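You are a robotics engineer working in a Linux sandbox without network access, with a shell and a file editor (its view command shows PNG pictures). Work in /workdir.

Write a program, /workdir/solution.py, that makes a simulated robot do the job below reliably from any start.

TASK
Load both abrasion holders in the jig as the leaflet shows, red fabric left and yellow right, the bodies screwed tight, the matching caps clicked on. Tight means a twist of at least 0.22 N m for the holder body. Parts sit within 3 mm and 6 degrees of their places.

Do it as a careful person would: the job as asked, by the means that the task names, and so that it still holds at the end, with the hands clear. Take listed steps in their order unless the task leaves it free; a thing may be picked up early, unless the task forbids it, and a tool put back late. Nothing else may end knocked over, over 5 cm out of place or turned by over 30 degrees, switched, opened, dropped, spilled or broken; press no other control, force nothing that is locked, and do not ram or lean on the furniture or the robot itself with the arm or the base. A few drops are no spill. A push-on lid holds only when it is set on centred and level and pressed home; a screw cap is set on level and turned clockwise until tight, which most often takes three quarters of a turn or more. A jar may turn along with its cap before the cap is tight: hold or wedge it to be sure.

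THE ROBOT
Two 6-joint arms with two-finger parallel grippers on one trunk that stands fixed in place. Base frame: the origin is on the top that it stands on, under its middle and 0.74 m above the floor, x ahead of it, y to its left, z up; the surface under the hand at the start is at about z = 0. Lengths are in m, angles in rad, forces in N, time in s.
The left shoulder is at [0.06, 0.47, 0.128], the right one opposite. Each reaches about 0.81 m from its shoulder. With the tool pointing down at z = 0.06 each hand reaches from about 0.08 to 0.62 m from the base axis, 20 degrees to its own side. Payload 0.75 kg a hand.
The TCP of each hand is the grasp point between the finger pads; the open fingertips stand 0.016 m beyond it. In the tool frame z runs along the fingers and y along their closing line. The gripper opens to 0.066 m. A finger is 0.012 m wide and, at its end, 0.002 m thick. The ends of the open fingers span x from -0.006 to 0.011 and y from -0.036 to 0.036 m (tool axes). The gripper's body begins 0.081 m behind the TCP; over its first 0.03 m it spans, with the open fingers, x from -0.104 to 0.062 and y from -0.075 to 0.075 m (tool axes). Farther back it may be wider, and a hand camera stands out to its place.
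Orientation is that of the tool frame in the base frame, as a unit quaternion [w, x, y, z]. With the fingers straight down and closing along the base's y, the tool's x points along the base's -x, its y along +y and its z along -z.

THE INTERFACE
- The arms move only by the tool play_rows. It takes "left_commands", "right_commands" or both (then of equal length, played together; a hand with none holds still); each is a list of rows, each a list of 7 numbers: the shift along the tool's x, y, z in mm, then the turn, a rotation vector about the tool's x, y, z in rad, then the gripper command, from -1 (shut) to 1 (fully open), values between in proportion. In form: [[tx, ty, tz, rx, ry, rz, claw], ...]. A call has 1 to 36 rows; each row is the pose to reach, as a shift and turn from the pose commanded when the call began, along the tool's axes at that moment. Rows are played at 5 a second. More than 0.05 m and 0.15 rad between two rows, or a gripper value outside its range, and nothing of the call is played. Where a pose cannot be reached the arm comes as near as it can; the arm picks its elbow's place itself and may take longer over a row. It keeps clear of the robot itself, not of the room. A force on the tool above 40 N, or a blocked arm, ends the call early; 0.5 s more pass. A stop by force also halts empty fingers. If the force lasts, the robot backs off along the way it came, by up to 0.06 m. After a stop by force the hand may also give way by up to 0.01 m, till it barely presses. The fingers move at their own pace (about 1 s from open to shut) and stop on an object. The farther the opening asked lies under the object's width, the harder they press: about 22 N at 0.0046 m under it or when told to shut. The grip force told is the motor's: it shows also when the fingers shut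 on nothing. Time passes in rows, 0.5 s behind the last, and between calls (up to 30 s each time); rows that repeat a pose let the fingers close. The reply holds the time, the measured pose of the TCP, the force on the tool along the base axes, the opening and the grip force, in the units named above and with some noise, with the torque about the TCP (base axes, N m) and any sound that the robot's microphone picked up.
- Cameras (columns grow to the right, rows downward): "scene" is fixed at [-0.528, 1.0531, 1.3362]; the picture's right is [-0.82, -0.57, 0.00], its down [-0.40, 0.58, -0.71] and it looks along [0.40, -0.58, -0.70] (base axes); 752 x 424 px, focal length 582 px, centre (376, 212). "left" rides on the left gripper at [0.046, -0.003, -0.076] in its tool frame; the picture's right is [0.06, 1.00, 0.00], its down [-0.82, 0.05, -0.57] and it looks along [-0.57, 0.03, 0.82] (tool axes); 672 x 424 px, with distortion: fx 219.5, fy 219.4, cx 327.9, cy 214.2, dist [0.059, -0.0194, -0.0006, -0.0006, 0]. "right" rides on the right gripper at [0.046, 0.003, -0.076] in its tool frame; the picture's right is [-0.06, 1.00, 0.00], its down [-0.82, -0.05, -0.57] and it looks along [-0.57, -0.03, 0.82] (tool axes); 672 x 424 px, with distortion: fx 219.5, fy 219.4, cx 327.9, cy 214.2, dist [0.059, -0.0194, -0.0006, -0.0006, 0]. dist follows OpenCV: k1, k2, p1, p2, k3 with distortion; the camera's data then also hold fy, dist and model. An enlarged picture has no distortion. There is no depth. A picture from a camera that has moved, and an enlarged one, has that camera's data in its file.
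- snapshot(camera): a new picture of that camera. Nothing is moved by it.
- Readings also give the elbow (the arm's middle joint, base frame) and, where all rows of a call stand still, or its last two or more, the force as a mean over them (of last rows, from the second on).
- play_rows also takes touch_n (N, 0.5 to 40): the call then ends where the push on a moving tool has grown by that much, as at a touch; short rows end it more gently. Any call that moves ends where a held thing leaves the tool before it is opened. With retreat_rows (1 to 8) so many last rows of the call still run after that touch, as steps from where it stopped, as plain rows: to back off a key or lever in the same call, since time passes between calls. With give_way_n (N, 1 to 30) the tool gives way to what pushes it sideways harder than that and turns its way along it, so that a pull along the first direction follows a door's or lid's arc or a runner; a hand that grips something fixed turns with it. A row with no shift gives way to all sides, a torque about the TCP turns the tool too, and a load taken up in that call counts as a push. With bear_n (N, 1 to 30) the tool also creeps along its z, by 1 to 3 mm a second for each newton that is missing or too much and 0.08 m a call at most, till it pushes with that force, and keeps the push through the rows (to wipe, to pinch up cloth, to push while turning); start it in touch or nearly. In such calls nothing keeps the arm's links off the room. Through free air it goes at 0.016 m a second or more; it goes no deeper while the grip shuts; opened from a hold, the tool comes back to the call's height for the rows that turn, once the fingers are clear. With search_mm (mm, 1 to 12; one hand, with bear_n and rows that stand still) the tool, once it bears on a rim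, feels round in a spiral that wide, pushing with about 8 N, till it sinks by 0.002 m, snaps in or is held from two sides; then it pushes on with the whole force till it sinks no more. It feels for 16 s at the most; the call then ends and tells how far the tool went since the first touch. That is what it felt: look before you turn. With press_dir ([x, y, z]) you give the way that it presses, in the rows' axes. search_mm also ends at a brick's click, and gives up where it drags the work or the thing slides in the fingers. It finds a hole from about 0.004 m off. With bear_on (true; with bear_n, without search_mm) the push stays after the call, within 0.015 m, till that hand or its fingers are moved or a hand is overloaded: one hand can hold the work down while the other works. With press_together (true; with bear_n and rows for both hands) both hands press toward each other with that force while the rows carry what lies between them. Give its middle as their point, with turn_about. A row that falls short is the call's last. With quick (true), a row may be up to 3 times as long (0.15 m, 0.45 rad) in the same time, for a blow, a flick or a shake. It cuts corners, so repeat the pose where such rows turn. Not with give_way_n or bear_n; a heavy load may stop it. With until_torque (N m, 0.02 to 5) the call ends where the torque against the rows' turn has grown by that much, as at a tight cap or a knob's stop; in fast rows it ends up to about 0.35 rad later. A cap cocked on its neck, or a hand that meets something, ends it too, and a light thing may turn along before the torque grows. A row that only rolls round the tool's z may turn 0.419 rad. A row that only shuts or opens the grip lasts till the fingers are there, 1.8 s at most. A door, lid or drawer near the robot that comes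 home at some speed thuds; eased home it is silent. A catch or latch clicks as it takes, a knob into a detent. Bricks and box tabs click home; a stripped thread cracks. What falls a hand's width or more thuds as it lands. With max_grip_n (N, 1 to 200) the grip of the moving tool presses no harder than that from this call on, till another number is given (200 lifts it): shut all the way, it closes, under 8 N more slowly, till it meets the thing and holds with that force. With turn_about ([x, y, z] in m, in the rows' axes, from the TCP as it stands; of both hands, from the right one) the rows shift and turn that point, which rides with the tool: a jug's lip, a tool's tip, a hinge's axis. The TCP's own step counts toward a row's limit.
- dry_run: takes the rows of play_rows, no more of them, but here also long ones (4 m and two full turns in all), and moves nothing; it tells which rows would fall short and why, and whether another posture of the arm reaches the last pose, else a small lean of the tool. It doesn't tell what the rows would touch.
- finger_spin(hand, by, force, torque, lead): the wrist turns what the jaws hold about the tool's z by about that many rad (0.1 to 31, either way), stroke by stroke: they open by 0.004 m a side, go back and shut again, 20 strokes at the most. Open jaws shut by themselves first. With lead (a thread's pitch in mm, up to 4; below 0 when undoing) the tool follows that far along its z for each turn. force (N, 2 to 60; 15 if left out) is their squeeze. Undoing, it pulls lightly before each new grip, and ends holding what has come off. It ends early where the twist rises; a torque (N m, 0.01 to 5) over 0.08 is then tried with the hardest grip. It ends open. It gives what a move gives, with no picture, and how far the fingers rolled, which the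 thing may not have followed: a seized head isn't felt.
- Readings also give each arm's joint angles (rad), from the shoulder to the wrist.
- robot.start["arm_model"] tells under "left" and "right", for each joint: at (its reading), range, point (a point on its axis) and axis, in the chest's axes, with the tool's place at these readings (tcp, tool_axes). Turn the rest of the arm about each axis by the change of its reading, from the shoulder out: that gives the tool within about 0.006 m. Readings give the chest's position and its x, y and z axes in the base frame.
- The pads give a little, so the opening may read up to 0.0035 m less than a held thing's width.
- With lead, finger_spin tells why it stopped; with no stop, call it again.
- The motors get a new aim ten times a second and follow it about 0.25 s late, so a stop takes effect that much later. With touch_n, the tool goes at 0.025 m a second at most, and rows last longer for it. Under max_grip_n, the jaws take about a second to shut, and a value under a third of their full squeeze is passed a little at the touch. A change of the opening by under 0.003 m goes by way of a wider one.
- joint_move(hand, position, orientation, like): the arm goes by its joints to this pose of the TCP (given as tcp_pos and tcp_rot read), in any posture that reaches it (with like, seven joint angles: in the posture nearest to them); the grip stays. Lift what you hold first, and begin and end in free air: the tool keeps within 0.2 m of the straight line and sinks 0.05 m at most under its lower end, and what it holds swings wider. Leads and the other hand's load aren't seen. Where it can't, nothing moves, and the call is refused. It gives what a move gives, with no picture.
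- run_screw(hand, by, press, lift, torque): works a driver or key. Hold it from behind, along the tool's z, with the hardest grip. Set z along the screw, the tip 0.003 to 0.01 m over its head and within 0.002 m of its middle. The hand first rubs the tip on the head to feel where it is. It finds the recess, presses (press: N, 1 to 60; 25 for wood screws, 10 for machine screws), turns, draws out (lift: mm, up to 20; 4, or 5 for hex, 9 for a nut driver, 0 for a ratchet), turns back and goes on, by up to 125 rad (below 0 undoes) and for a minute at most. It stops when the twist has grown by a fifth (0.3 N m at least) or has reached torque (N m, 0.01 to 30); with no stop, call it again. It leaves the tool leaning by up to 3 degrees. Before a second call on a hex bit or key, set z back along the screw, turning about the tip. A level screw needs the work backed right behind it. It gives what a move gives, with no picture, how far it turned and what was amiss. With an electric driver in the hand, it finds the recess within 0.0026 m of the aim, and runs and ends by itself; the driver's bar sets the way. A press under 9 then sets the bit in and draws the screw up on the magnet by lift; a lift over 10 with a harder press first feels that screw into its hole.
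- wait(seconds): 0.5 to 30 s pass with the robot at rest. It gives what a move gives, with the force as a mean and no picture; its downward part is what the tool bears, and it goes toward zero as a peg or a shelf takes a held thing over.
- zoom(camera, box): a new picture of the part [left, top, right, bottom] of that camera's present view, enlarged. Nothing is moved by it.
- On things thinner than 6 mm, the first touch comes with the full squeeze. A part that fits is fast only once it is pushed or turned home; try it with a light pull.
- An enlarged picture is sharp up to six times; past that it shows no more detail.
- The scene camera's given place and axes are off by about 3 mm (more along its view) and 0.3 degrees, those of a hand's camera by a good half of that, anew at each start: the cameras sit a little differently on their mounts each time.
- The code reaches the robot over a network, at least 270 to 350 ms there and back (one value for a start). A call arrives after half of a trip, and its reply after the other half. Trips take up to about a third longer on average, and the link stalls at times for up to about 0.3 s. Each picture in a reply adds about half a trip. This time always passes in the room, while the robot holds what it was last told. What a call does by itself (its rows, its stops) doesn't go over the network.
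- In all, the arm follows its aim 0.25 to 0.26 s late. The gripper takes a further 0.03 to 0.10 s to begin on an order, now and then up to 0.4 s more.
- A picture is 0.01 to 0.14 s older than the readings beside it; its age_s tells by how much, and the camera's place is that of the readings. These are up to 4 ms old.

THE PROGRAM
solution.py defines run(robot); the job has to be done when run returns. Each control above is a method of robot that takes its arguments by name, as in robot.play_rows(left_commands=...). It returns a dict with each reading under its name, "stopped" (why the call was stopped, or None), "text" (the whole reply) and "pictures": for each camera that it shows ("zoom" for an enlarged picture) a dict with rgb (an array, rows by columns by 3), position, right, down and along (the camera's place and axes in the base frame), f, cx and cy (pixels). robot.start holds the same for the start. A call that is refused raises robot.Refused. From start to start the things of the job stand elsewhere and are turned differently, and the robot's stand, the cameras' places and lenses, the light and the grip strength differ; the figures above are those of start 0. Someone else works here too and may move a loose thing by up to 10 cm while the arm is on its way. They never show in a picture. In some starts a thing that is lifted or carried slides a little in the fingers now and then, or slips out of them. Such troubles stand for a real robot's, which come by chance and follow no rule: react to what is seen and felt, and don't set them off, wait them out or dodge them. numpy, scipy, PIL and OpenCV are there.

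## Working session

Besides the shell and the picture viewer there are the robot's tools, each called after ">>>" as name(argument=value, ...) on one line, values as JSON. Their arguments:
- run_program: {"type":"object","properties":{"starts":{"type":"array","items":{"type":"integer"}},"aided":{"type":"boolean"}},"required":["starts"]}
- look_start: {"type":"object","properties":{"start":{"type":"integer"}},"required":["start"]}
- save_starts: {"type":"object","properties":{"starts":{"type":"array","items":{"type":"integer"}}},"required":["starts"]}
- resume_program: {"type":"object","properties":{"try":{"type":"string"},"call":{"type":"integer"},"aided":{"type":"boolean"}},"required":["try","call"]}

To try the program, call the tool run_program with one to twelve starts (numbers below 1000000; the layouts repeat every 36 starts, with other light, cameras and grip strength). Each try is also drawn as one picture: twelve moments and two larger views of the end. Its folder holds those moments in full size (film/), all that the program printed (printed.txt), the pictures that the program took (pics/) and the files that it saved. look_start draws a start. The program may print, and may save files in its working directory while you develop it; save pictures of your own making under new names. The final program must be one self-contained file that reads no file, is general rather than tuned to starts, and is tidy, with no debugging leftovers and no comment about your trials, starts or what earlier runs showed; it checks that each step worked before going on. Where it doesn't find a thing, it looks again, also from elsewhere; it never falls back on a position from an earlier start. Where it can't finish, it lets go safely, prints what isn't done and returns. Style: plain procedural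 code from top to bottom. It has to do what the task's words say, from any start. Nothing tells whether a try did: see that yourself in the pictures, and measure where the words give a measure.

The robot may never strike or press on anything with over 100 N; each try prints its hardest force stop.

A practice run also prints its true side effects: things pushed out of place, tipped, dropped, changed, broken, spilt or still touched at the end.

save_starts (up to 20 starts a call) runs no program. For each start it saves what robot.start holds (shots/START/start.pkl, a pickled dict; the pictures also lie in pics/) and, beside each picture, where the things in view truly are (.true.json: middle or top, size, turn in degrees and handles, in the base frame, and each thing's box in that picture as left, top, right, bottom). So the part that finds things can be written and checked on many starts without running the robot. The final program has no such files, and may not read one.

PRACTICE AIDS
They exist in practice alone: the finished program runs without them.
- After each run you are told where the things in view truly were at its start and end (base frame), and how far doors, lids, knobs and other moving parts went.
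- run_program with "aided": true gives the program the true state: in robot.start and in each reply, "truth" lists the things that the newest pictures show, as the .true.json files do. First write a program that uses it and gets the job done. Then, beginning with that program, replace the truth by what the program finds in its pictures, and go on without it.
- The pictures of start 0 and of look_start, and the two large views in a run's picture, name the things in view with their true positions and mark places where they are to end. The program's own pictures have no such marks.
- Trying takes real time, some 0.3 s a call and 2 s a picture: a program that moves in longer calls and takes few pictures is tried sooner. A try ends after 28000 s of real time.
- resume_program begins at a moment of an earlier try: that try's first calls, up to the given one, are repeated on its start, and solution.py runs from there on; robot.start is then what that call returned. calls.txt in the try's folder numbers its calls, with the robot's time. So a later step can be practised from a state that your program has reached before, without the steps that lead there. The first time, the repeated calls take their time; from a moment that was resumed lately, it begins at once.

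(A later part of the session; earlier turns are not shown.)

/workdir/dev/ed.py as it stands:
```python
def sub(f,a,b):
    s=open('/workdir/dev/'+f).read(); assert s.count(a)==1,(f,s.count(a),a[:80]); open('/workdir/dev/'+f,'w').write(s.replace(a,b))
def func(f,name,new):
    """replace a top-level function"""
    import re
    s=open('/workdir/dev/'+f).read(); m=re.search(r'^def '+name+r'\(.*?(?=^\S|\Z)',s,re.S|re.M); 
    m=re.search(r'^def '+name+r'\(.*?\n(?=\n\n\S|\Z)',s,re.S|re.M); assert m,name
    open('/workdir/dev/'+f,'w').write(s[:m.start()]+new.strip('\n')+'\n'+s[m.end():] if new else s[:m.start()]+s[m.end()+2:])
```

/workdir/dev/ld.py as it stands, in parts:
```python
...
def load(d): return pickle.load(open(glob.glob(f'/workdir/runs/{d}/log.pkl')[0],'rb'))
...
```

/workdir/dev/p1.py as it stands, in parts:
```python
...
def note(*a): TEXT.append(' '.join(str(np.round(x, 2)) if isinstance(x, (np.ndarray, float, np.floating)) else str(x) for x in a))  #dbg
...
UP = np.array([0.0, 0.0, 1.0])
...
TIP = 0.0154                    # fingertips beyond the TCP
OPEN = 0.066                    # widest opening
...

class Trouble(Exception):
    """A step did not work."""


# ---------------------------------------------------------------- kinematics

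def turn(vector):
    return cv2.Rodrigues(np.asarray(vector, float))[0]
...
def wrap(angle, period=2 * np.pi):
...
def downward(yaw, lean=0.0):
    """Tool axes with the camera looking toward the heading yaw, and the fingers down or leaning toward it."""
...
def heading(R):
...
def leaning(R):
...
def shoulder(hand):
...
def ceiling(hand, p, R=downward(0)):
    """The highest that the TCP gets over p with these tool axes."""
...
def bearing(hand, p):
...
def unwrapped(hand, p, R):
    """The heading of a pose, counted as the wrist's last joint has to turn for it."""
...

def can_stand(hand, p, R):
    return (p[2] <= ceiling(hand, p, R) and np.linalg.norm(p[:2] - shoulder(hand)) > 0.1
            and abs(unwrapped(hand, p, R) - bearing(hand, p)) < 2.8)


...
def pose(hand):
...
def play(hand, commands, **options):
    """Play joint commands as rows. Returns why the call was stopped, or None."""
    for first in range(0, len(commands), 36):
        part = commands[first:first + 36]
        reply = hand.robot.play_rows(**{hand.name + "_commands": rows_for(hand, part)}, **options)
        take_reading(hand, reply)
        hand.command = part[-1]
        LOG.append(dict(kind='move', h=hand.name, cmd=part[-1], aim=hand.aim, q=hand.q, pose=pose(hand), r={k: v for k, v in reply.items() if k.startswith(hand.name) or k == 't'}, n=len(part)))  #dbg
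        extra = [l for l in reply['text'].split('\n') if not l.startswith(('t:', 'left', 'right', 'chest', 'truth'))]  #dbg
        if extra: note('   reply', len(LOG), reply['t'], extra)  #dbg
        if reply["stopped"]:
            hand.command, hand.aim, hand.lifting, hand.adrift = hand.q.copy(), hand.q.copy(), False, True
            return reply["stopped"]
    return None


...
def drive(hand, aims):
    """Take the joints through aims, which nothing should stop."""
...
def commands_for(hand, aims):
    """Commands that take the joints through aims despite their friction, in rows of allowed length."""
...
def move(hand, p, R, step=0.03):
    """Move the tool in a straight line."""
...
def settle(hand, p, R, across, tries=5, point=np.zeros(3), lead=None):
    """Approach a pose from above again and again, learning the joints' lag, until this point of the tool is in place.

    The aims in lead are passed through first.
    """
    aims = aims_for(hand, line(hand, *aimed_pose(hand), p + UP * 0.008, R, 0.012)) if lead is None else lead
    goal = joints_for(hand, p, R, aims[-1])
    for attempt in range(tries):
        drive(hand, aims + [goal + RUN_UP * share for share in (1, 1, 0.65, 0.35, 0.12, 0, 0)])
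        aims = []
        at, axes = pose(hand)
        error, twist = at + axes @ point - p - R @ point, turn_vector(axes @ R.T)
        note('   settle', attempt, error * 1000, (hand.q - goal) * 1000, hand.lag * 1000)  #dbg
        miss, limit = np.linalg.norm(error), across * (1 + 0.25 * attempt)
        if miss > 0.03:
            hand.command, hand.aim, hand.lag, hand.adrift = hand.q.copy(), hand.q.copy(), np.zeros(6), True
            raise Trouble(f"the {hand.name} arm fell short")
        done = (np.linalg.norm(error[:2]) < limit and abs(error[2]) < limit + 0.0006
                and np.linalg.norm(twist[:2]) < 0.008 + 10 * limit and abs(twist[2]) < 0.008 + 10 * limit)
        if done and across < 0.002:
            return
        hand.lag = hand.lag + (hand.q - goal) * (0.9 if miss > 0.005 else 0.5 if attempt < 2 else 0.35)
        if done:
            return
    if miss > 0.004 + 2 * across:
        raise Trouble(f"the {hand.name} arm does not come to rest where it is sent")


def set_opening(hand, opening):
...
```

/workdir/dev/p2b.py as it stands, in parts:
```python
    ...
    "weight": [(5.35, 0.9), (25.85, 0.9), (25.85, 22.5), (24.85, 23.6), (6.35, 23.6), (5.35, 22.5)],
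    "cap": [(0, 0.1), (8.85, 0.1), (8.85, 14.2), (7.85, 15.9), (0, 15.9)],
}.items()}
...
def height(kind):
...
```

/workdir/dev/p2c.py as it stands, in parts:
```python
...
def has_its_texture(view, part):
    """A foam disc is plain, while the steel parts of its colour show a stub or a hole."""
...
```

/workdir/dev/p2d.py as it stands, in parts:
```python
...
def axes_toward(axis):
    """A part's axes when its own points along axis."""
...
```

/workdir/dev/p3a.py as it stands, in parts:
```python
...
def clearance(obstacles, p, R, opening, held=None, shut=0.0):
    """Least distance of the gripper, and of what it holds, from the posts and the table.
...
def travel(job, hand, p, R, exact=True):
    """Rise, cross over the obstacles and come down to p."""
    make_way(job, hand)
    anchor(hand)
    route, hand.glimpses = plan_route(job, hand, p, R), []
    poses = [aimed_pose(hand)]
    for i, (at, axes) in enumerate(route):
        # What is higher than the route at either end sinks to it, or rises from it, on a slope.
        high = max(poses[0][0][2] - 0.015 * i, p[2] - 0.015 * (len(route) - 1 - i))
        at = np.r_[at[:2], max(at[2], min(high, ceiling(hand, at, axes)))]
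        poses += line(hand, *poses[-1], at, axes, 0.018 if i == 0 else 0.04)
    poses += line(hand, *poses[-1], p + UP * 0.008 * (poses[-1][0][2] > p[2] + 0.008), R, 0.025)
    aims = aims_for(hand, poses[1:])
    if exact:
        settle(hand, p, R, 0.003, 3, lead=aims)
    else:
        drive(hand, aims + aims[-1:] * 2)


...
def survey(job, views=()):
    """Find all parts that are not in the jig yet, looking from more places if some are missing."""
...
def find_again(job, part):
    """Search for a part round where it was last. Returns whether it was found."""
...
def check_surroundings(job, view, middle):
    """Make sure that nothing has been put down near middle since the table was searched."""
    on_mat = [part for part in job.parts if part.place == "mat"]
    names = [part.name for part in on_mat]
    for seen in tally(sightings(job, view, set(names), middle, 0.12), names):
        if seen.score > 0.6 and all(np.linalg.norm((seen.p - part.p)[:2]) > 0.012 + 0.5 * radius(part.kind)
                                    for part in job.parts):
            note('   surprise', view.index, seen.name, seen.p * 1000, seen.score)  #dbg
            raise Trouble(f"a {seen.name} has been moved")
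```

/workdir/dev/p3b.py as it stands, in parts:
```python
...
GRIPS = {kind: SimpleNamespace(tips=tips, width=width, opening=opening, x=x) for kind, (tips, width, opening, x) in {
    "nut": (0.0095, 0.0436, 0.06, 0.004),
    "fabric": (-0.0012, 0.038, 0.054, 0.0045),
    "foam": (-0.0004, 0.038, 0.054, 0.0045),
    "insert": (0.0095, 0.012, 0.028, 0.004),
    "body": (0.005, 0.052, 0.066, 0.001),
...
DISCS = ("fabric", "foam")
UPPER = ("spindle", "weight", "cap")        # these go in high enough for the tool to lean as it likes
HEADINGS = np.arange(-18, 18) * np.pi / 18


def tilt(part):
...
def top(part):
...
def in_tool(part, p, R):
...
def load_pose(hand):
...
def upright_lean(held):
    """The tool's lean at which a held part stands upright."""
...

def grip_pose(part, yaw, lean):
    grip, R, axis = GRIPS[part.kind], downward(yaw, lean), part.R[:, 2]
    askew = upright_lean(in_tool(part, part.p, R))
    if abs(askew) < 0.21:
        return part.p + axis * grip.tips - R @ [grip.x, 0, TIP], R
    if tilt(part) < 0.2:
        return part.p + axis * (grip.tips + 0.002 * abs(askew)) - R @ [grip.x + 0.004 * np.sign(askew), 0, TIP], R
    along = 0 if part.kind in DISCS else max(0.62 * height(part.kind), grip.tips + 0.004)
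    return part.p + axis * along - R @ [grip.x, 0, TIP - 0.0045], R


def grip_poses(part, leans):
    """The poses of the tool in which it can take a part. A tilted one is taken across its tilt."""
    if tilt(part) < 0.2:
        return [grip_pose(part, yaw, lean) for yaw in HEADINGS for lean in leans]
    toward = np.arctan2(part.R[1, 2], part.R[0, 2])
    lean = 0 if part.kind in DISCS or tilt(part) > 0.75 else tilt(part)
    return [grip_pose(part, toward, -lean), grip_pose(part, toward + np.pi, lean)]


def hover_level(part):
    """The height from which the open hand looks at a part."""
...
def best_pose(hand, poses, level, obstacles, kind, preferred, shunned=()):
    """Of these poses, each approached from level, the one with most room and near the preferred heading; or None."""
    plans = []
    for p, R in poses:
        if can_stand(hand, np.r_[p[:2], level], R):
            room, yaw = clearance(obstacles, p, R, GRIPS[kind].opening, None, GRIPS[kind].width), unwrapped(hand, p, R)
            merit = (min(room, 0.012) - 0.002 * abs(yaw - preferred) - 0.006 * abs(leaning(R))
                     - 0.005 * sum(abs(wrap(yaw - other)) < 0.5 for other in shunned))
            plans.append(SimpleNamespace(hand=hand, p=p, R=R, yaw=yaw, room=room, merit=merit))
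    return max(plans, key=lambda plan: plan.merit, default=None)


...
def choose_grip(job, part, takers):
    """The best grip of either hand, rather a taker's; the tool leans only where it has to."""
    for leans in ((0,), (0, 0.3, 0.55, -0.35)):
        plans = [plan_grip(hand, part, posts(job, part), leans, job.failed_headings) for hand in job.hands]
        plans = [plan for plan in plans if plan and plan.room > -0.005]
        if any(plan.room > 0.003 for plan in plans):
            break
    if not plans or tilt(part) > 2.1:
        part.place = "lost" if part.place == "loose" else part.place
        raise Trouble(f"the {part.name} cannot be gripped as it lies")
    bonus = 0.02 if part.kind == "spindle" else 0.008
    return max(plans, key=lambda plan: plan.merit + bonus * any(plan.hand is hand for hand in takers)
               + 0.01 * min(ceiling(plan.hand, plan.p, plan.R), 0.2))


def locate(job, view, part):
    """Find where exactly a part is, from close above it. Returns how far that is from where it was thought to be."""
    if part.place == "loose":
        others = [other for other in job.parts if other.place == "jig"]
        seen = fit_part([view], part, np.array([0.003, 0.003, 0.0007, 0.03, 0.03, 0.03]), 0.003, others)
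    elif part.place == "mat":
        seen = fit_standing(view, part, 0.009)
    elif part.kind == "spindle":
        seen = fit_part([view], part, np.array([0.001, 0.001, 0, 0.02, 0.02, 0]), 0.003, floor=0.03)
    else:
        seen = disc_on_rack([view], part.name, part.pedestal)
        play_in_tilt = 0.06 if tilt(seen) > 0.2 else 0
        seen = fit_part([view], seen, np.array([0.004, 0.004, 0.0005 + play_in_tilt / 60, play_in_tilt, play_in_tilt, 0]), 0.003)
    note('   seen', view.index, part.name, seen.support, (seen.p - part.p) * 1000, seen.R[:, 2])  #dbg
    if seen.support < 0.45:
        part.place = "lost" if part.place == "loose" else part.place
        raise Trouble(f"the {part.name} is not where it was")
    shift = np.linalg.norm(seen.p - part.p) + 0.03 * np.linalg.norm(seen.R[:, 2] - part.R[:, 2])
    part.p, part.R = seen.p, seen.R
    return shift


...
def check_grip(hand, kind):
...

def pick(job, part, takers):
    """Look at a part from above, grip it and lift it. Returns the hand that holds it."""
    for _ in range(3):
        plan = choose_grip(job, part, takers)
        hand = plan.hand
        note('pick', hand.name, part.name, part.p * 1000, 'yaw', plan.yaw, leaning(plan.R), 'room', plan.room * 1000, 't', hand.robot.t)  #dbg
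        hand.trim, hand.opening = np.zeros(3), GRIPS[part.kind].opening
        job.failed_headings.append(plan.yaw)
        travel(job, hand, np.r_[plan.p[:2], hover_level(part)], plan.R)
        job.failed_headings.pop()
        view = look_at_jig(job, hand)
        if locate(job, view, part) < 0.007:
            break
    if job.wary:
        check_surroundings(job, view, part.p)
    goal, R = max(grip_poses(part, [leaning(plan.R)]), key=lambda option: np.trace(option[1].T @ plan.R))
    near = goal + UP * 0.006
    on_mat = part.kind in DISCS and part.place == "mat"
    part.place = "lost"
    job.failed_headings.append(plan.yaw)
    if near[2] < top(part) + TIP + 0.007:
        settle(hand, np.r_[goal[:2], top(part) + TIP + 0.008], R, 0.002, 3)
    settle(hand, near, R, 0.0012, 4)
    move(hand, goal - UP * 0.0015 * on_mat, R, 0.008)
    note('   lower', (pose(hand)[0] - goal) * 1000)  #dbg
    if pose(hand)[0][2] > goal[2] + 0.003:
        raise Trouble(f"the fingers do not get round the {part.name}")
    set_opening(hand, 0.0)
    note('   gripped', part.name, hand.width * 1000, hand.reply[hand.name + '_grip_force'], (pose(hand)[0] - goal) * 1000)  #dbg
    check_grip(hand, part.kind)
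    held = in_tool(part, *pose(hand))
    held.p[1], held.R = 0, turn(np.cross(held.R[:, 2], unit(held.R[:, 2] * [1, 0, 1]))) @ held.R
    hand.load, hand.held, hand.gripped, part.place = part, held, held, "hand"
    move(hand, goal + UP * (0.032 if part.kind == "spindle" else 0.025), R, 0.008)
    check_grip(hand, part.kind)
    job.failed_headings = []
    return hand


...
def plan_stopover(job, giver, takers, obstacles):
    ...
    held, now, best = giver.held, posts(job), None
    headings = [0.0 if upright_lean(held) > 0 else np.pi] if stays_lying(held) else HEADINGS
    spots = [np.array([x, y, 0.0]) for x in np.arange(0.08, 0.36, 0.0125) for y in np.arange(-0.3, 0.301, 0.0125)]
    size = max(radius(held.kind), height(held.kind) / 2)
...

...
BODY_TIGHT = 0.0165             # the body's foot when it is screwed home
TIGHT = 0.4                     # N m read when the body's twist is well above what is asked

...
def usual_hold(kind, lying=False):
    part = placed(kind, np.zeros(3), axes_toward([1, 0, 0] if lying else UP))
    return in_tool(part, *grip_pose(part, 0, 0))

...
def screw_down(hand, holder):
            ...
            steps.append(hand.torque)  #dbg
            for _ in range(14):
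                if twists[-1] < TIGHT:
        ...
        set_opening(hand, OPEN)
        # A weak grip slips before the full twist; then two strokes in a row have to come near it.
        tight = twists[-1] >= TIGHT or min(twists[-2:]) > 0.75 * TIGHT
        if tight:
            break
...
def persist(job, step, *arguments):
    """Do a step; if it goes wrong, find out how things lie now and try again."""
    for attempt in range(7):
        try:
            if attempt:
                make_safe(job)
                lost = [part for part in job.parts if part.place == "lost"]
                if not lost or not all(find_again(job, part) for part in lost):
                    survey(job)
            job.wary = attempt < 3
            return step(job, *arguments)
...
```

```bash
cd /workdir/dev; python - <<'EOF'
from ed import *
sub('p1.py','''        if reply["stopped"]:
            hand.command, hand.aim, hand.lifting, hand.adrift = hand.q.copy(), hand.q.copy(), False, True
            return reply["stopped"]
''','''        if reply["stopped"] or "out of reach" in reply["text"]:
            hand.command, hand.aim, hand.lifting, hand.adrift = hand.q.copy(), hand.q.copy(), False, True
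            return reply["stopped"] or "out of reach"
''')
sub('p1.py','''if not l.startswith(('t:', 'left', 'right', 'chest', 'truth'))]  #dbg
        if extra''','''if not l.startswith(('t:', 'left_', 'right_', 'left joints', 'right joints', 'chest', 'truth', 'stops so far'))]  #dbg
        if extra''')
sub('p1.py','hand.lag = hand.lag + (hand.q - goal) * (0.9 if miss > 0.005 else 0.5 if attempt < 2 else 0.35)',
 'hand.lag = np.clip(hand.lag + (hand.q - goal) * (0.9 if miss > 0.005 else 0.5 if attempt < 2 else 0.35), -0.04, 0.04)')
sub('p1.py','''class Trouble(Exception):
    """A step did not work."""
''','''class Trouble(Exception):
    """A step did not work."""


class Moved(Trouble):
    """Things no longer lie where they were seen."""
''')
func('p1.py','can_stand','''
def room_at_base(hand, p, R):
    """How much nearer the gripper may come to its own arm's base. It needs more room when it is turned aside."""
    aside = abs(wrap(heading(R) - bearing(hand, p)))
    return np.linalg.norm((p - 0.035 * R[:, 2])[:2] - shoulder(hand)) - 0.14 - 0.04 * min(aside, 1)


def can_stand(hand, p, R):
    return (p[2] <= ceiling(hand, p, R) and room_at_base(hand, p, R) > -0.012
            and abs(unwrapped(hand, p, R) - bearing(hand, p)) < 2.8)
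''')
sub('p3b.py','"nut": (0.0095,','"nut": (0.01,')
sub('p3b.py','''HEADINGS = np.arange(-18, 18) * np.pi / 18
''','''HEADINGS = np.arange(-18, 18) * np.pi / 18
LEANS = (0, 0.3, -0.35, 0.55, -0.6, 0.8)    # of the tool when it grips, the more awkward the later
''')
func('p3b.py','grip_pose','''
def grip_pose(part, R):
    """Where the tool with these axes takes a part."""
    grip, axis = GRIPS[part.kind], part.R[:, 2]
    askew = upright_lean(in_tool(part, part.p, R))
    if abs(askew) < 0.21:
        return part.p + axis * grip.tips - R @ [grip.x, 0, TIP], R
    if tilt(part) < 0.3:
        return part.p + axis * (grip.tips + 0.002 * abs(askew)) - R @ [grip.x + 0.004 * np.sign(askew), 0, TIP], R
    along = 0 if part.kind in DISCS else max(0.62 * height(part.kind), grip.tips + 0.004)
    return part.p + axis * along - R @ [grip.x, 0, TIP - 0.0045], R
''')
func('p3b.py','grip_poses','''
def grip_poses(part, leans):
    """The poses of the tool in which it can take a part. One that is tilted much is taken across its tilt."""
    if tilt(part) < 0.3:
        along_part = axes_toward(part.R[:, 2] if tilt(part) > 0.04 else UP)
        return [grip_pose(part, along_part @ downward(yaw, lean)) for yaw in HEADINGS for lean in leans]
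    toward = np.arctan2(part.R[1, 2], part.R[0, 2])
    lean = 0 if part.kind in DISCS or tilt(part) > 0.75 else tilt(part)
    return [grip_pose(part, downward(toward, -lean)), grip_pose(part, downward(toward + np.pi, lean))]
''')
sub('p3b.py','grip_pose(part, 0, 0)','grip_pose(part, downward(0))')
sub('p3b.py','''            room, yaw = clearance(obstacles, p, R, GRIPS[kind].opening, None, GRIPS[kind].width), unwrapped(hand, p, R)
''','''            room = min(clearance(obstacles, p, R, GRIPS[kind].opening, None, GRIPS[kind].width), room_at_base(hand, p, R))
            yaw = unwrapped(hand, p, R)
''')
sub('p3b.py','''    for leans in ((0,), (0, 0.3, 0.55, -0.35)):
''','''    for leans in (LEANS[:1], LEANS[:4], LEANS):
''')
sub('p3b.py','''    if seen.support < 0.45:
        part.place = "lost" if part.place == "loose" else part.place
        raise Trouble(f"the {part.name} is not where it was")
''','''    seen.name = part.name
    if seen.support < 0.45 or part.place == "mat" and not has_its_texture(view, seen):
        part.place = "lost" if part.place == "loose" else part.place
        raise Moved(f"the {part.name} is not where it was")
''')
sub('p3a.py','raise Trouble(f"a {seen.name} has been moved")','raise Moved(f"a {seen.name} has been moved")')
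sub('p3b.py','grip_poses(part, [leaning(plan.R)])','grip_poses(part, LEANS)')
sub('p3b.py','''    near = goal + UP * 0.006
    on_mat = part.kind in DISCS and part.place == "mat"
    part.place = "lost"
    job.failed_headings.append(plan.yaw)
    if near[2] < top(part) + TIP + 0.007:
        settle(hand, np.r_[goal[:2], top(part) + TIP + 0.008], R, 0.002, 3)
    settle(hand, near, R, 0.0012, 4)
    move(hand, goal - UP * 0.0015 * on_mat, R, 0.008)
    note('   lower', (pose(hand)[0] - goal) * 1000)  #dbg
    if pose(hand)[0][2] > goal[2] + 0.003:
        raise Trouble(f"the fingers do not get round the {part.name}")
    set_opening(hand, 0.0)
    note('   gripped', part.name, hand.width * 1000, hand.reply[hand.name + '_grip_force'], (pose(hand)[0] - goal) * 1000)  #dbg
    check_grip(hand, part.kind)
''','''    job.failed_headings.append(plan.yaw)
    close_round(hand, part, goal, R)
''')
sub('p3b.py','''def pick(job, part, takers):''','''def close_round(hand, part, goal, R):
    """Lower the open fingers round a part and shut them; a little higher up if they meet a wider step of it."""
    deeper = 0.0015 if part.kind in DISCS and part.place == "mat" else 0.0
    part.place = "lost"
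    if goal[2] < top(part) + TIP:
        settle(hand, np.r_[goal[:2], top(part) + TIP + 0.008], R, 0.002, 3)
    for higher in (0.0, 0.0013):
        if higher:
            set_opening(hand, GRIPS[part.kind].opening)
        settle(hand, goal + UP * 0.006, R, 0.0012, 4)
        move(hand, goal + UP * (higher - deeper), R, 0.008)
        note('   lower', (pose(hand)[0] - goal) * 1000)  #dbg
        if pose(hand)[0][2] > goal[2] + 0.003 + higher:
            raise Trouble(f"the fingers do not get round the {part.name}")
        set_opening(hand, 0.0)
        note('   gripped', part.name, hand.width * 1000, hand.reply[hand.name + '_grip_force'], (pose(hand)[0] - goal) * 1000)  #dbg
        if hand.width < GRIPS[part.kind].width + 0.0015:
            break
    check_grip(hand, part.kind)


def pick(job, part, takers):''')
sub('p3b.py','for y in np.arange(-0.3, 0.301, 0.0125)]','for y in np.arange(-0.275, 0.276, 0.0125)]')
sub('p3b.py','''                if not lost or not all(find_again(job, part) for part in lost):
                    survey(job)
''','''                found = all(find_again(job, part) for part in lost)
                if not found or not lost and (isinstance(failure, Moved) or attempt % 2 == 0):
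                    survey(job)
''')
sub('p3b.py','''    for attempt in range(7):
        try:
            if attempt:
''','''    failure = None
    for attempt in range(8):
        try:
            if failure:
''')
sub('p3b.py','TIGHT = 0.4                     # N m read when the body\'s twist is well above what is asked','TIGHT = 0.45                    # N m read, with the wrist\'s friction, when the body\'s twist is well above what is asked')
sub('p3b.py','for _ in range(14):','for _ in range(18):')
sub('p3b.py','''        # A weak grip slips before the full twist; then two strokes in a row have to come near it.
        tight = twists[-1] >= TIGHT or min(twists[-2:]) > 0.75 * TIGHT
''','''        # A weak grip slips before the full twist; then two strokes have to come near it.
        tight = twists[-1] >= TIGHT or sorted(twists)[-2] > 0.7 * TIGHT
''')
sub('p2b.py','"cap": [(0, 0.1), (8.85, 0.1), (8.85, 14.2), (7.85, 15.9), (0, 15.9)]','"cap": [(5, 0.1), (8.85, 0.1), (8.85, 14.2), (7.85, 15.9), (0, 15.9), (0, 10), (5, 10)]')
# drop experiments
sub('p3a.py','''    if exact:
        settle(hand, p, R, 0.003, 3, lead=aims)''','''    maybe_drop(job, hand, aims)  #dbg
    if exact:
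        settle(hand, p, R, 0.003, 3, lead=aims)''')
open('dbg.py','a').write('''def maybe_drop(job, hand, aims):  #dbg
    if not DROP or not hand.load: return  #dbg
    if not hasattr(job, 'rng'):  #dbg
        job.rng = np.random.default_rng(int(abs(job.jig[0] + job.jig[1]) * 1e6) + int(abs(hand.calibration[0]) * 1e6) + DROP[0])  #dbg
        job.drops = list(job.rng.choice(DROP[2:], DROP[1], replace=False))  #dbg
    if hand.load.kind in job.drops and job.rng.random() < 0.7:  #dbg
        job.drops.remove(hand.load.kind); k = int(job.rng.integers(1, len(aims) + 1))  #dbg
        drive(hand, aims[:k]); hand.opening = min(hand.width + 0.008, OPEN); play(hand, commands_for(hand, aims[k:k + 3] or aims[-1:]) * 1); play(hand, [hand.command] * 2)  #dbg
        note('!! DROP', hand.load.name, load_pose(hand).p * 1000); set_opening(hand, 0.0); raise Trouble('dropped')  #dbg
''')
EOF
cat build.py
```

```text
"""build.py [final] [RESUME=path] [STOP=n]"""
import sys,re
src=''.join(open('/workdir/dev/'+f).read() for f in('p1.py','dbg.py','p2a.py','p2b.py','p2c.py','p2d.py','p3a.py','p3b.py'))
opt=dict(a.split('=') for a in sys.argv[1:] if '=' in a)
if 'final' in sys.argv:
    out=[]; dedent=None
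    for l in src.split('\n'):
        ind=len(l)-len(l.lstrip())
        if dedent is not None and l.strip():
            if ind>dedent: l=l[4:]
            else: dedent=None
        if l.endswith('#dbg-if'): dedent=ind; continue
        if not l.endswith('#dbg'): out.append(l)
    src='\n'.join(out)
else:
    src+=f"RESUME = {opt.get('RESUME')!r}\nSTOP = {opt.get('STOP',9)}\n"
open(opt.get('OUT','/workdir/solution.py'),'w').write(src); compile(src,'s','exec'); print(len(src.split('\n')),'lines')
```

```bash
cd /workdir; ls; cd dev; ls; cat build.py; wc -l p1.py dbg.py p2a.py p2b.py p2c.py p2d.py p3a.py p3b.py
```

```text
dev
pics
runs
shots
solution.py
start0
G.npy
base0.py
build.py
bundle.py
cal1.py
cal2.py
cal3.py
cal4.py
dbg.py
e1.py
e2.py
e3.py
e4.py
e5.py
e5run.py
e6.py
e6run.py
e7.py
e7run.py
e8run.py
ed.py
fing.py
fing2.py
held.pkl
held19.pkl
held_a.pkl
kin0.py
lay.py
ld.py
mkheld.py
n.sh
off.py
old1
old2
p1.py
p2a.py
p2b.py
p2c.py
p2d.py
p3a.py
p3b.py
prof.py
secfit.py
show.py
t1.py
t10.py
t11.py
t12.py
t13.py
t14.py
t15.py
t16.py
t17.py
t2.py
t3.py
t4.py
t5.py
t6.py
t7.py
t8.py
t9.py
undefined.py
v1.py
views.pkl
views2.pkl
vis0.py
x1.py
x2.py
"""build.py [final] [RESUME=path] [STOP=n]"""
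import sys,re
src=''.join(open('/workdir/dev/'+f).read() for f in('p1.py','dbg.py','p2a.py','p2b.py','p2c.py','p2d.py','p3a.py','p3b.py'))
opt=dict(a.split('=') for a in sys.argv[1:] if '=' in a)
if 'final' in sys.argv:
    out=[]; dedent=None
    for l in src.split('\n'):
        ind=len(l)-len(l.lstrip())
        if dedent is not None and l.strip():
            if ind>dedent: l=l[4:]
            else: dedent=None
        if l.endswith('#dbg-if'): dedent=ind; continue
        if not l.endswith('#dbg'): out.append(l)
    src='\n'.join(out)
else:
    src+=f"RESUME = {opt.get('RESUME')!r}\nSTOP = {opt.get('STOP',9)}\n"
open(opt.get('OUT','/workdir/solution.py'),'w').write(src); compile(src,'s','exec'); print(len(src.split('\n')),'lines')
   328 p1.py
    27 dbg.py
   276 p2a.py
   214 p2b.py
   233 p2c.py
   138 p2d.py
   320 p3a.py
   715 p3b.py
  2251 total
```

```bash
cd /workdir/dev; cat dbg.py; cat p1.py
```

```text
import copy, os  #dbg
class Counting:  #dbg
    def __init__(s, r, n=0): s.r, s.n, s.start, s.Refused, s.t = r, n, r.start, r.Refused, 0  #dbg
    def __getattr__(s, k):  #dbg
        def f(**a):  #dbg
            s.n += 1; r = getattr(s.r, k)(**a); s.t = r.get('t', s.t); s.last = r  #dbg
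            if 'truth' in r and r['truth']: s.truth = r['truth']  #dbg
            return r  #dbg
        return f  #dbg
def checkpoint(job, label):  #dbg
    robot = job.hands[0].robot; note('== checkpoint', robot.n, label, 't', robot.t)  #dbg
    for h in job.hands: h.robot = None  #dbg
    pickle.dump(job, open(f'ck{robot.n}.pkl', 'wb')); dump(robot, False)  #dbg
    for h in job.hands: h.robot = robot  #dbg
def restore(robot, path):  #dbg
    job = pickle.load(open(path, 'rb')); robot.n = int(path.split('ck')[-1][:-4])  #dbg
    for h in job.hands: h.robot = robot  #dbg
    return job  #dbg
def maybe_drop(job, hand, aims):  #dbg
    if not DROP or not hand.load: return  #dbg
    if not hasattr(job, 'rng'):  #dbg
        job.rng = np.random.default_rng(int(abs(job.jig[0] + job.jig[1]) * 1e6) + int(abs(hand.calibration[0]) * 1e6) + DROP[0])  #dbg
        job.drops = list(job.rng.choice(DROP[2:], DROP[1], replace=False))  #dbg
    if hand.load.kind in job.drops and job.rng.random() < 0.7:  #dbg
        job.drops.remove(hand.load.kind); k = int(job.rng.integers(1, len(aims) + 1))  #dbg
        drive(hand, aims[:k]); hand.opening = min(hand.width + 0.008, OPEN); play(hand, commands_for(hand, aims[k:k + 3] or aims[-1:]) * 1); play(hand, [hand.command] * 2)  #dbg
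        note('!! DROP', hand.load.name, load_pose(hand).p * 1000); set_opening(hand, 0.0); raise Trouble('dropped')  #dbg
"""Load two abrasion holders in the jig, in the order of the leaflet.

Each arm first calibrates its joint offsets by looking at the jig. All parts are then found,
gripped, measured in the fingers, set in and checked with the hand cameras.
Lengths are in metres; poses are true poses of the TCP unless they are called "read".
"""
from types import SimpleNamespace

import cv2
import numpy as np
from scipy.spatial.transform import Rotation
import pickle, time  #dbg
np.set_printoptions(suppress=True, linewidth=250)  #dbg
LOG = []  #dbg
TEXT = []; T0 = time.time()  #dbg
def note(*a): TEXT.append(' '.join(str(np.round(x, 2)) if isinstance(x, (np.ndarray, float, np.floating)) else str(x) for x in a))  #dbg
def dump(robot, full=True): full and pickle.dump(dict(log=LOG, start={k: v for k, v in robot.start.items() if k != "pictures"}), open("log.pkl", "wb")); open('notes.txt', 'w').write('\n'.join(TEXT) + '\n')  #dbg

UP = np.array([0.0, 0.0, 1.0])
JOINTS = [0, 1, 3, 4, 5, 6]     # the joints of the arm model that move
TIP = 0.0154                    # fingertips beyond the TCP
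OPEN = 0.066                    # widest opening
REACH = 0.594                   # farthest that the wrist is sent from the shoulder
# Calibration: joint offsets, shoulder and elbow flex, shift of the base, turn of the camera mount,
# shift of the camera mount. These are the spreads expected of them.
CALIBRATION_SPREAD = np.array([0.06, 0.02, 0.02, 0.08, 0.05, 0.05, 0.02, 0.01, 0.03, 0.03, 0.002,
                               0.003, 0.003, 0.003, 0.0005, 0.0005, 0.0005])
# Joint offsets from which a pose is approached, so that friction always holds the joints back alike.
RUN_UP = np.array([0.008, -0.02, -0.035, 0.02, 0.045, 0.06])


class Trouble(Exception):
    """A step did not work."""


class Moved(Trouble):
    """Things no longer lie where they were seen."""


# ---------------------------------------------------------------- kinematics

def turn(vector):
    return cv2.Rodrigues(np.asarray(vector, float))[0]


def turn_vector(matrix):
    return Rotation.from_matrix(matrix).as_rotvec()


def unit(v):
    return v / (np.linalg.norm(v, axis=-1, keepdims=True) + 1e-12)


def wrap(angle, period=2 * np.pi):
    return (angle + period / 2) % period - period / 2


def downward(yaw, lean=0.0):
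    """Tool axes with the camera looking toward the heading yaw, and the fingers down or leaning toward it."""
    return turn(UP * yaw) @ np.diag([-1.0, 1.0, -1.0]) @ turn([0, -lean, 0])


def heading(R):
    return np.arctan2(-R[0, 1], R[1, 1])


def leaning(R):
    return np.arctan2(-R[2, 0], -R[2, 2])


def forward(hand, q):
    """Pose of the TCP, Jacobian and joint places for joint angles q."""
    R, t = np.eye(3), np.zeros(3)
    axes, points = np.zeros((6, 3)), np.zeros((6, 3))
    for i in range(6):
        axes[i], points[i] = R @ hand.axes[i], R @ hand.points[i] + t
        R = R @ turn(hand.axes[i] * (q[i] - hand.zero[i]))
        t = points[i] - R @ hand.points[i]
    p = R @ hand.tcp + t
    return p, R @ hand.tool, np.vstack([np.cross(axes, p - points).T, axes.T]), points


def inverse(hand, p, R, q):
    for _ in range(40):
        at, axes, jacobian, _ = forward(hand, q)
        error = np.r_[p - at, turn_vector(R @ axes.T)]
        if np.abs(error).max() < 1e-5:
            return q
        step = np.linalg.solve(jacobian.T @ jacobian + 1e-6 * np.eye(6), jacobian.T @ error)
        q = q + step * min(1.0, 0.3 / np.abs(step).max())
    raise Trouble("a pose is out of reach")


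def levers(hand, q):
    """How far the wrist stands out from the shoulder and from the elbow."""
    points = forward(hand, q)[3]
    return np.linalg.norm((points[4] - points[1])[:2]), np.linalg.norm((points[4] - points[2])[:2])


def joint_errors(hand, q):
    shoulder, elbow = levers(hand, q)
    errors = hand.calibration[:6].copy()
    errors[1:3] += hand.calibration[6:8] * [shoulder - 0.45, elbow - 0.28]
    return errors


def true_pose(hand, q):
    p, R = forward(hand, q + joint_errors(hand, q))[:2]
    return p + hand.calibration[8:11] + hand.trim, R


def joints_for(hand, p, R, near):
    """Read joint angles at which the tool truly has this pose."""
    q = inverse(hand, p - hand.calibration[8:11] - hand.trim, R, near)
    q = q - joint_errors(hand, q)
    if (q < hand.ranges[:, 0]).any() or (q > hand.ranges[:, 1]).any():
        raise Trouble("a pose is beyond a joint's range")
    return q


def shoulder(hand):
    return (hand.points[1] + hand.calibration[8:11])[:2]


def ceiling(hand, p, R=downward(0)):
    """The highest that the TCP gets over p with these tool axes."""
    fingers = R[:, 2] * hand.wrist_length
    out = np.linalg.norm((p - fingers)[:2] - shoulder(hand))
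    return hand.points[1][2] + fingers[2] + np.sqrt(REACH ** 2 - out ** 2) if out < REACH else -1.0


def bearing(hand, p):
    x, y = p[:2] - shoulder(hand)
    return np.arctan2(y, x)


def unwrapped(hand, p, R):
    """The heading of a pose, counted as the wrist's last joint has to turn for it."""
    return bearing(hand, p) + wrap(heading(R) - bearing(hand, p))


def room_at_base(hand, p, R):
    """How much nearer the gripper may come to its own arm's base. It needs more room when it is turned aside."""
    aside = abs(wrap(heading(R) - bearing(hand, p)))
    return np.linalg.norm((p - 0.035 * R[:, 2])[:2] - shoulder(hand)) - 0.14 - 0.04 * min(aside, 1)


def can_stand(hand, p, R):
    return (p[2] <= ceiling(hand, p, R) and room_at_base(hand, p, R) > -0.012
            and abs(unwrapped(hand, p, R) - bearing(hand, p)) < 2.8)


# ---------------------------------------------------------------- moving

def new_hand(robot, name):
    model = robot.start["arm_model"][name]
    chest = np.array(robot.start["chest position"])
    hand = SimpleNamespace(
        robot=robot, name=name, side=1 if name == "left" else -1,
        zero=np.array(model["at"])[JOINTS], axes=unit(np.array(model["axis"])[JOINTS]),
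        ranges=np.array(model["range"])[JOINTS],
        points=np.array(model["point"])[JOINTS] + chest, tcp=np.array(model["tcp"]) + chest,
        tool=Rotation.from_matrix(np.array(model["tool_axes"]).T).as_matrix(),
        calibration=np.zeros(len(CALIBRATION_SPREAD)), trim=np.zeros(3), views=[],
        lag=np.zeros(6), lifting=False, adrift=True, opening=OPEN, heard="",
        load=None, held=None, gripped=None, glimpses=[])
    hand.wrist_length = np.linalg.norm(hand.tcp - hand.points[4])
    take_reading(hand, robot.start)
    hand.command = hand.q.copy()
    hand.aim = hand.q.copy()
    seen = robot.start["pictures"][name]
    p, R = forward(hand, hand.q)[:2]
    hand.mount = R.T @ (seen["position"] - p)
    hand.mount_axes = R.T @ picture_axes(seen)
    hand.mount_shift = np.zeros(3)
    hand.lens = lens(seen)
    return hand


def lens(picture):
    return dict(focus=np.array([picture["f"], picture.get("fy", picture["f"])]), size=picture["rgb"].shape[1::-1],
                centre=np.array([picture["cx"], picture["cy"]]), dist=picture.get("dist", np.zeros(5)))


def picture_axes(picture):
    return Rotation.from_matrix(np.array([picture["right"], picture["down"], picture["along"]]).T).as_matrix()


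def joints_read(hand, p, R, coarse):
    """Joint angles refined by the tool's pose, which is read more finely, unless that leaves them in doubt."""
    try:
        fine = inverse(hand, p, R, coarse)
    except Trouble:
        return coarse
    return fine if np.abs(fine - coarse).max() < 0.1 else coarse


def take_reading(hand, reply):
    w, x, y, z = reply[hand.name + "_tcp_rot"]
    hand.q = joints_read(hand, np.array(reply[hand.name + "_tcp_pos"]), Rotation.from_quat([x, y, z, w]).as_matrix(),
                         np.array(reply[hand.name + "_joint angles"])[JOINTS])
    hand.width = reply[hand.name + "_grip_width"]
    hand.torque = reply[hand.name + "_torque"][2]
    hand.heard += "".join(line for line in reply.get("text", "").splitlines() if line.startswith("heard"))
    hand.reply = reply  #dbg


def pose(hand):
    return true_pose(hand, hand.q)


def rows_for(hand, commands):
    p0, R0 = forward(hand, hand.command)[:2]
    claw = float(np.clip(2 * hand.opening / OPEN - 1, -1, 1))
    poses = [forward(hand, q)[:2] for q in commands]
    return [[*(R0.T @ (p - p0) * 1000).tolist(), *turn_vector(R0.T @ R).tolist(), claw] for p, R in poses]


def play(hand, commands, **options):
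    """Play joint commands as rows. Returns why the call was stopped, or None."""
    for first in range(0, len(commands), 36):
        part = commands[first:first + 36]
        reply = hand.robot.play_rows(**{hand.name + "_commands": rows_for(hand, part)}, **options)
        take_reading(hand, reply)
        hand.command = part[-1]
        LOG.append(dict(kind='move', h=hand.name, cmd=part[-1], aim=hand.aim, q=hand.q, pose=pose(hand), r={k: v for k, v in reply.items() if k.startswith(hand.name) or k == 't'}, n=len(part)))  #dbg
        extra = [l for l in reply['text'].split('\n') if not l.startswith(('t:', 'left_', 'right_', 'left joints', 'right joints', 'chest', 'truth', 'stops so far'))]  #dbg
        if extra: note('   reply', len(LOG), reply['t'], extra)  #dbg
        if reply["stopped"] or "out of reach" in reply["text"]:
            hand.command, hand.aim, hand.lifting, hand.adrift = hand.q.copy(), hand.q.copy(), False, True
            return reply["stopped"] or "out of reach"
    return None


def anchor(hand):
    """Rows count from the commanded pose, which is known only roughly after a stop: set it anew, in free air."""
    if hand.adrift:
        p, R = forward(hand, hand.command)[:2]
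        x, y, z, w = Rotation.from_matrix(R).as_quat().tolist()
        reply = hand.robot.joint_move(hand=hand.name, position=p.tolist(), orientation=[w, x, y, z],
                                      like=np.insert(hand.command, 2, 0).tolist())
        before = hand.q  #dbg
        take_reading(hand, reply)
        note('   anchor', reply['t'], (hand.q - before) * 1000, (hand.q - hand.command) * 1000, [l for l in reply['text'].split('\n') if not l.startswith(('t:', 'left', 'right', 'chest', 'truth'))])  #dbg
        hand.adrift = False


def drive(hand, aims):
    """Take the joints through aims, which nothing should stop."""
    stopped = play(hand, commands_for(hand, aims))
    if stopped:
        raise Trouble(f"the {hand.name} arm was stopped ({stopped})")


def commands_for(hand, aims):
    """Commands that take the joints through aims despite their friction, in rows of allowed length."""
    commands, last = [], hand.command
    for aim in aims:
        if abs(aim[1] - hand.aim[1]) > 0.002:
            hand.lifting = aim[1] < hand.aim[1]
        hand.aim = aim
        command = aim - hand.lag
        if hand.lifting:
            command[1] -= 0.008 + 0.065 * levers(hand, aim)[0]
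        (p0, R0), (p1, R1) = forward(hand, last)[:2], forward(hand, command)[:2]
        steps = int(max(np.linalg.norm(p1 - p0) / 0.047, np.linalg.norm(turn_vector(R0.T @ R1)) / 0.146)) + 1
        commands += [last + (command - last) * (i + 1) / steps for i in range(steps)]
        last = command
    return commands


def line(hand, p0, R0, p1, R1, step):
    """Poses along a straight move, without its beginning."""
    roll = unwrapped(hand, p1, R1) - unwrapped(hand, p0, R0)
    rest = turn_vector(R1 @ R0.T @ turn(-UP * roll))
    count = int(max(np.linalg.norm(p1 - p0) / step, (abs(roll) + np.linalg.norm(rest)) / 0.135)) + 1
    return [(p0 + (p1 - p0) * s, turn(rest * s) @ turn(UP * roll * s) @ R0) for s in np.arange(1, count + 1) / count]


def aims_for(hand, poses):
    aims = [hand.aim]
    for p, R in poses:
        aims.append(joints_for(hand, p, R, aims[-1]))
    return aims[1:]


def aimed_pose(hand):
    return true_pose(hand, hand.aim)


def move(hand, p, R, step=0.03):
    """Move the tool in a straight line."""
    aims = aims_for(hand, line(hand, *aimed_pose(hand), p, R, step))
    drive(hand, aims + aims[-1:] * 2)


def settle(hand, p, R, across, tries=5, point=np.zeros(3), lead=None):
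    """Approach a pose from above again and again, learning the joints' lag, until this point of the tool is in place.

    The aims in lead are passed through first.
    """
    aims = aims_for(hand, line(hand, *aimed_pose(hand), p + UP * 0.008, R, 0.012)) if lead is None else lead
    goal = joints_for(hand, p, R, aims[-1])
    for attempt in range(tries):
        drive(hand, aims + [goal + RUN_UP * share for share in (1, 1, 0.65, 0.35, 0.12, 0, 0)])
        aims = []
        at, axes = pose(hand)
        error, twist = at + axes @ point - p - R @ point, turn_vector(axes @ R.T)
        note('   settle', attempt, error * 1000, (hand.q - goal) * 1000, hand.lag * 1000)  #dbg
        miss, limit = np.linalg.norm(error), across * (1 + 0.25 * attempt)
        if miss > 0.03:
            hand.command, hand.aim, hand.lag, hand.adrift = hand.q.copy(), hand.q.copy(), np.zeros(6), True
            raise Trouble(f"the {hand.name} arm fell short")
        done = (np.linalg.norm(error[:2]) < limit and abs(error[2]) < limit + 0.0006
                and np.linalg.norm(twist[:2]) < 0.008 + 10 * limit and abs(twist[2]) < 0.008 + 10 * limit)
        if done and across < 0.002:
            return
        hand.lag = np.clip(hand.lag + (hand.q - goal) * (0.9 if miss > 0.005 else 0.5 if attempt < 2 else 0.35), -0.04, 0.04)
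        if done:
            return
    if miss > 0.004 + 2 * across:
        raise Trouble(f"the {hand.name} arm does not come to rest where it is sent")


def set_opening(hand, opening):
    hand.opening = opening
    if play(hand, [hand.command] * 2):
        raise Trouble(f"the {hand.name} hand was stopped")
```

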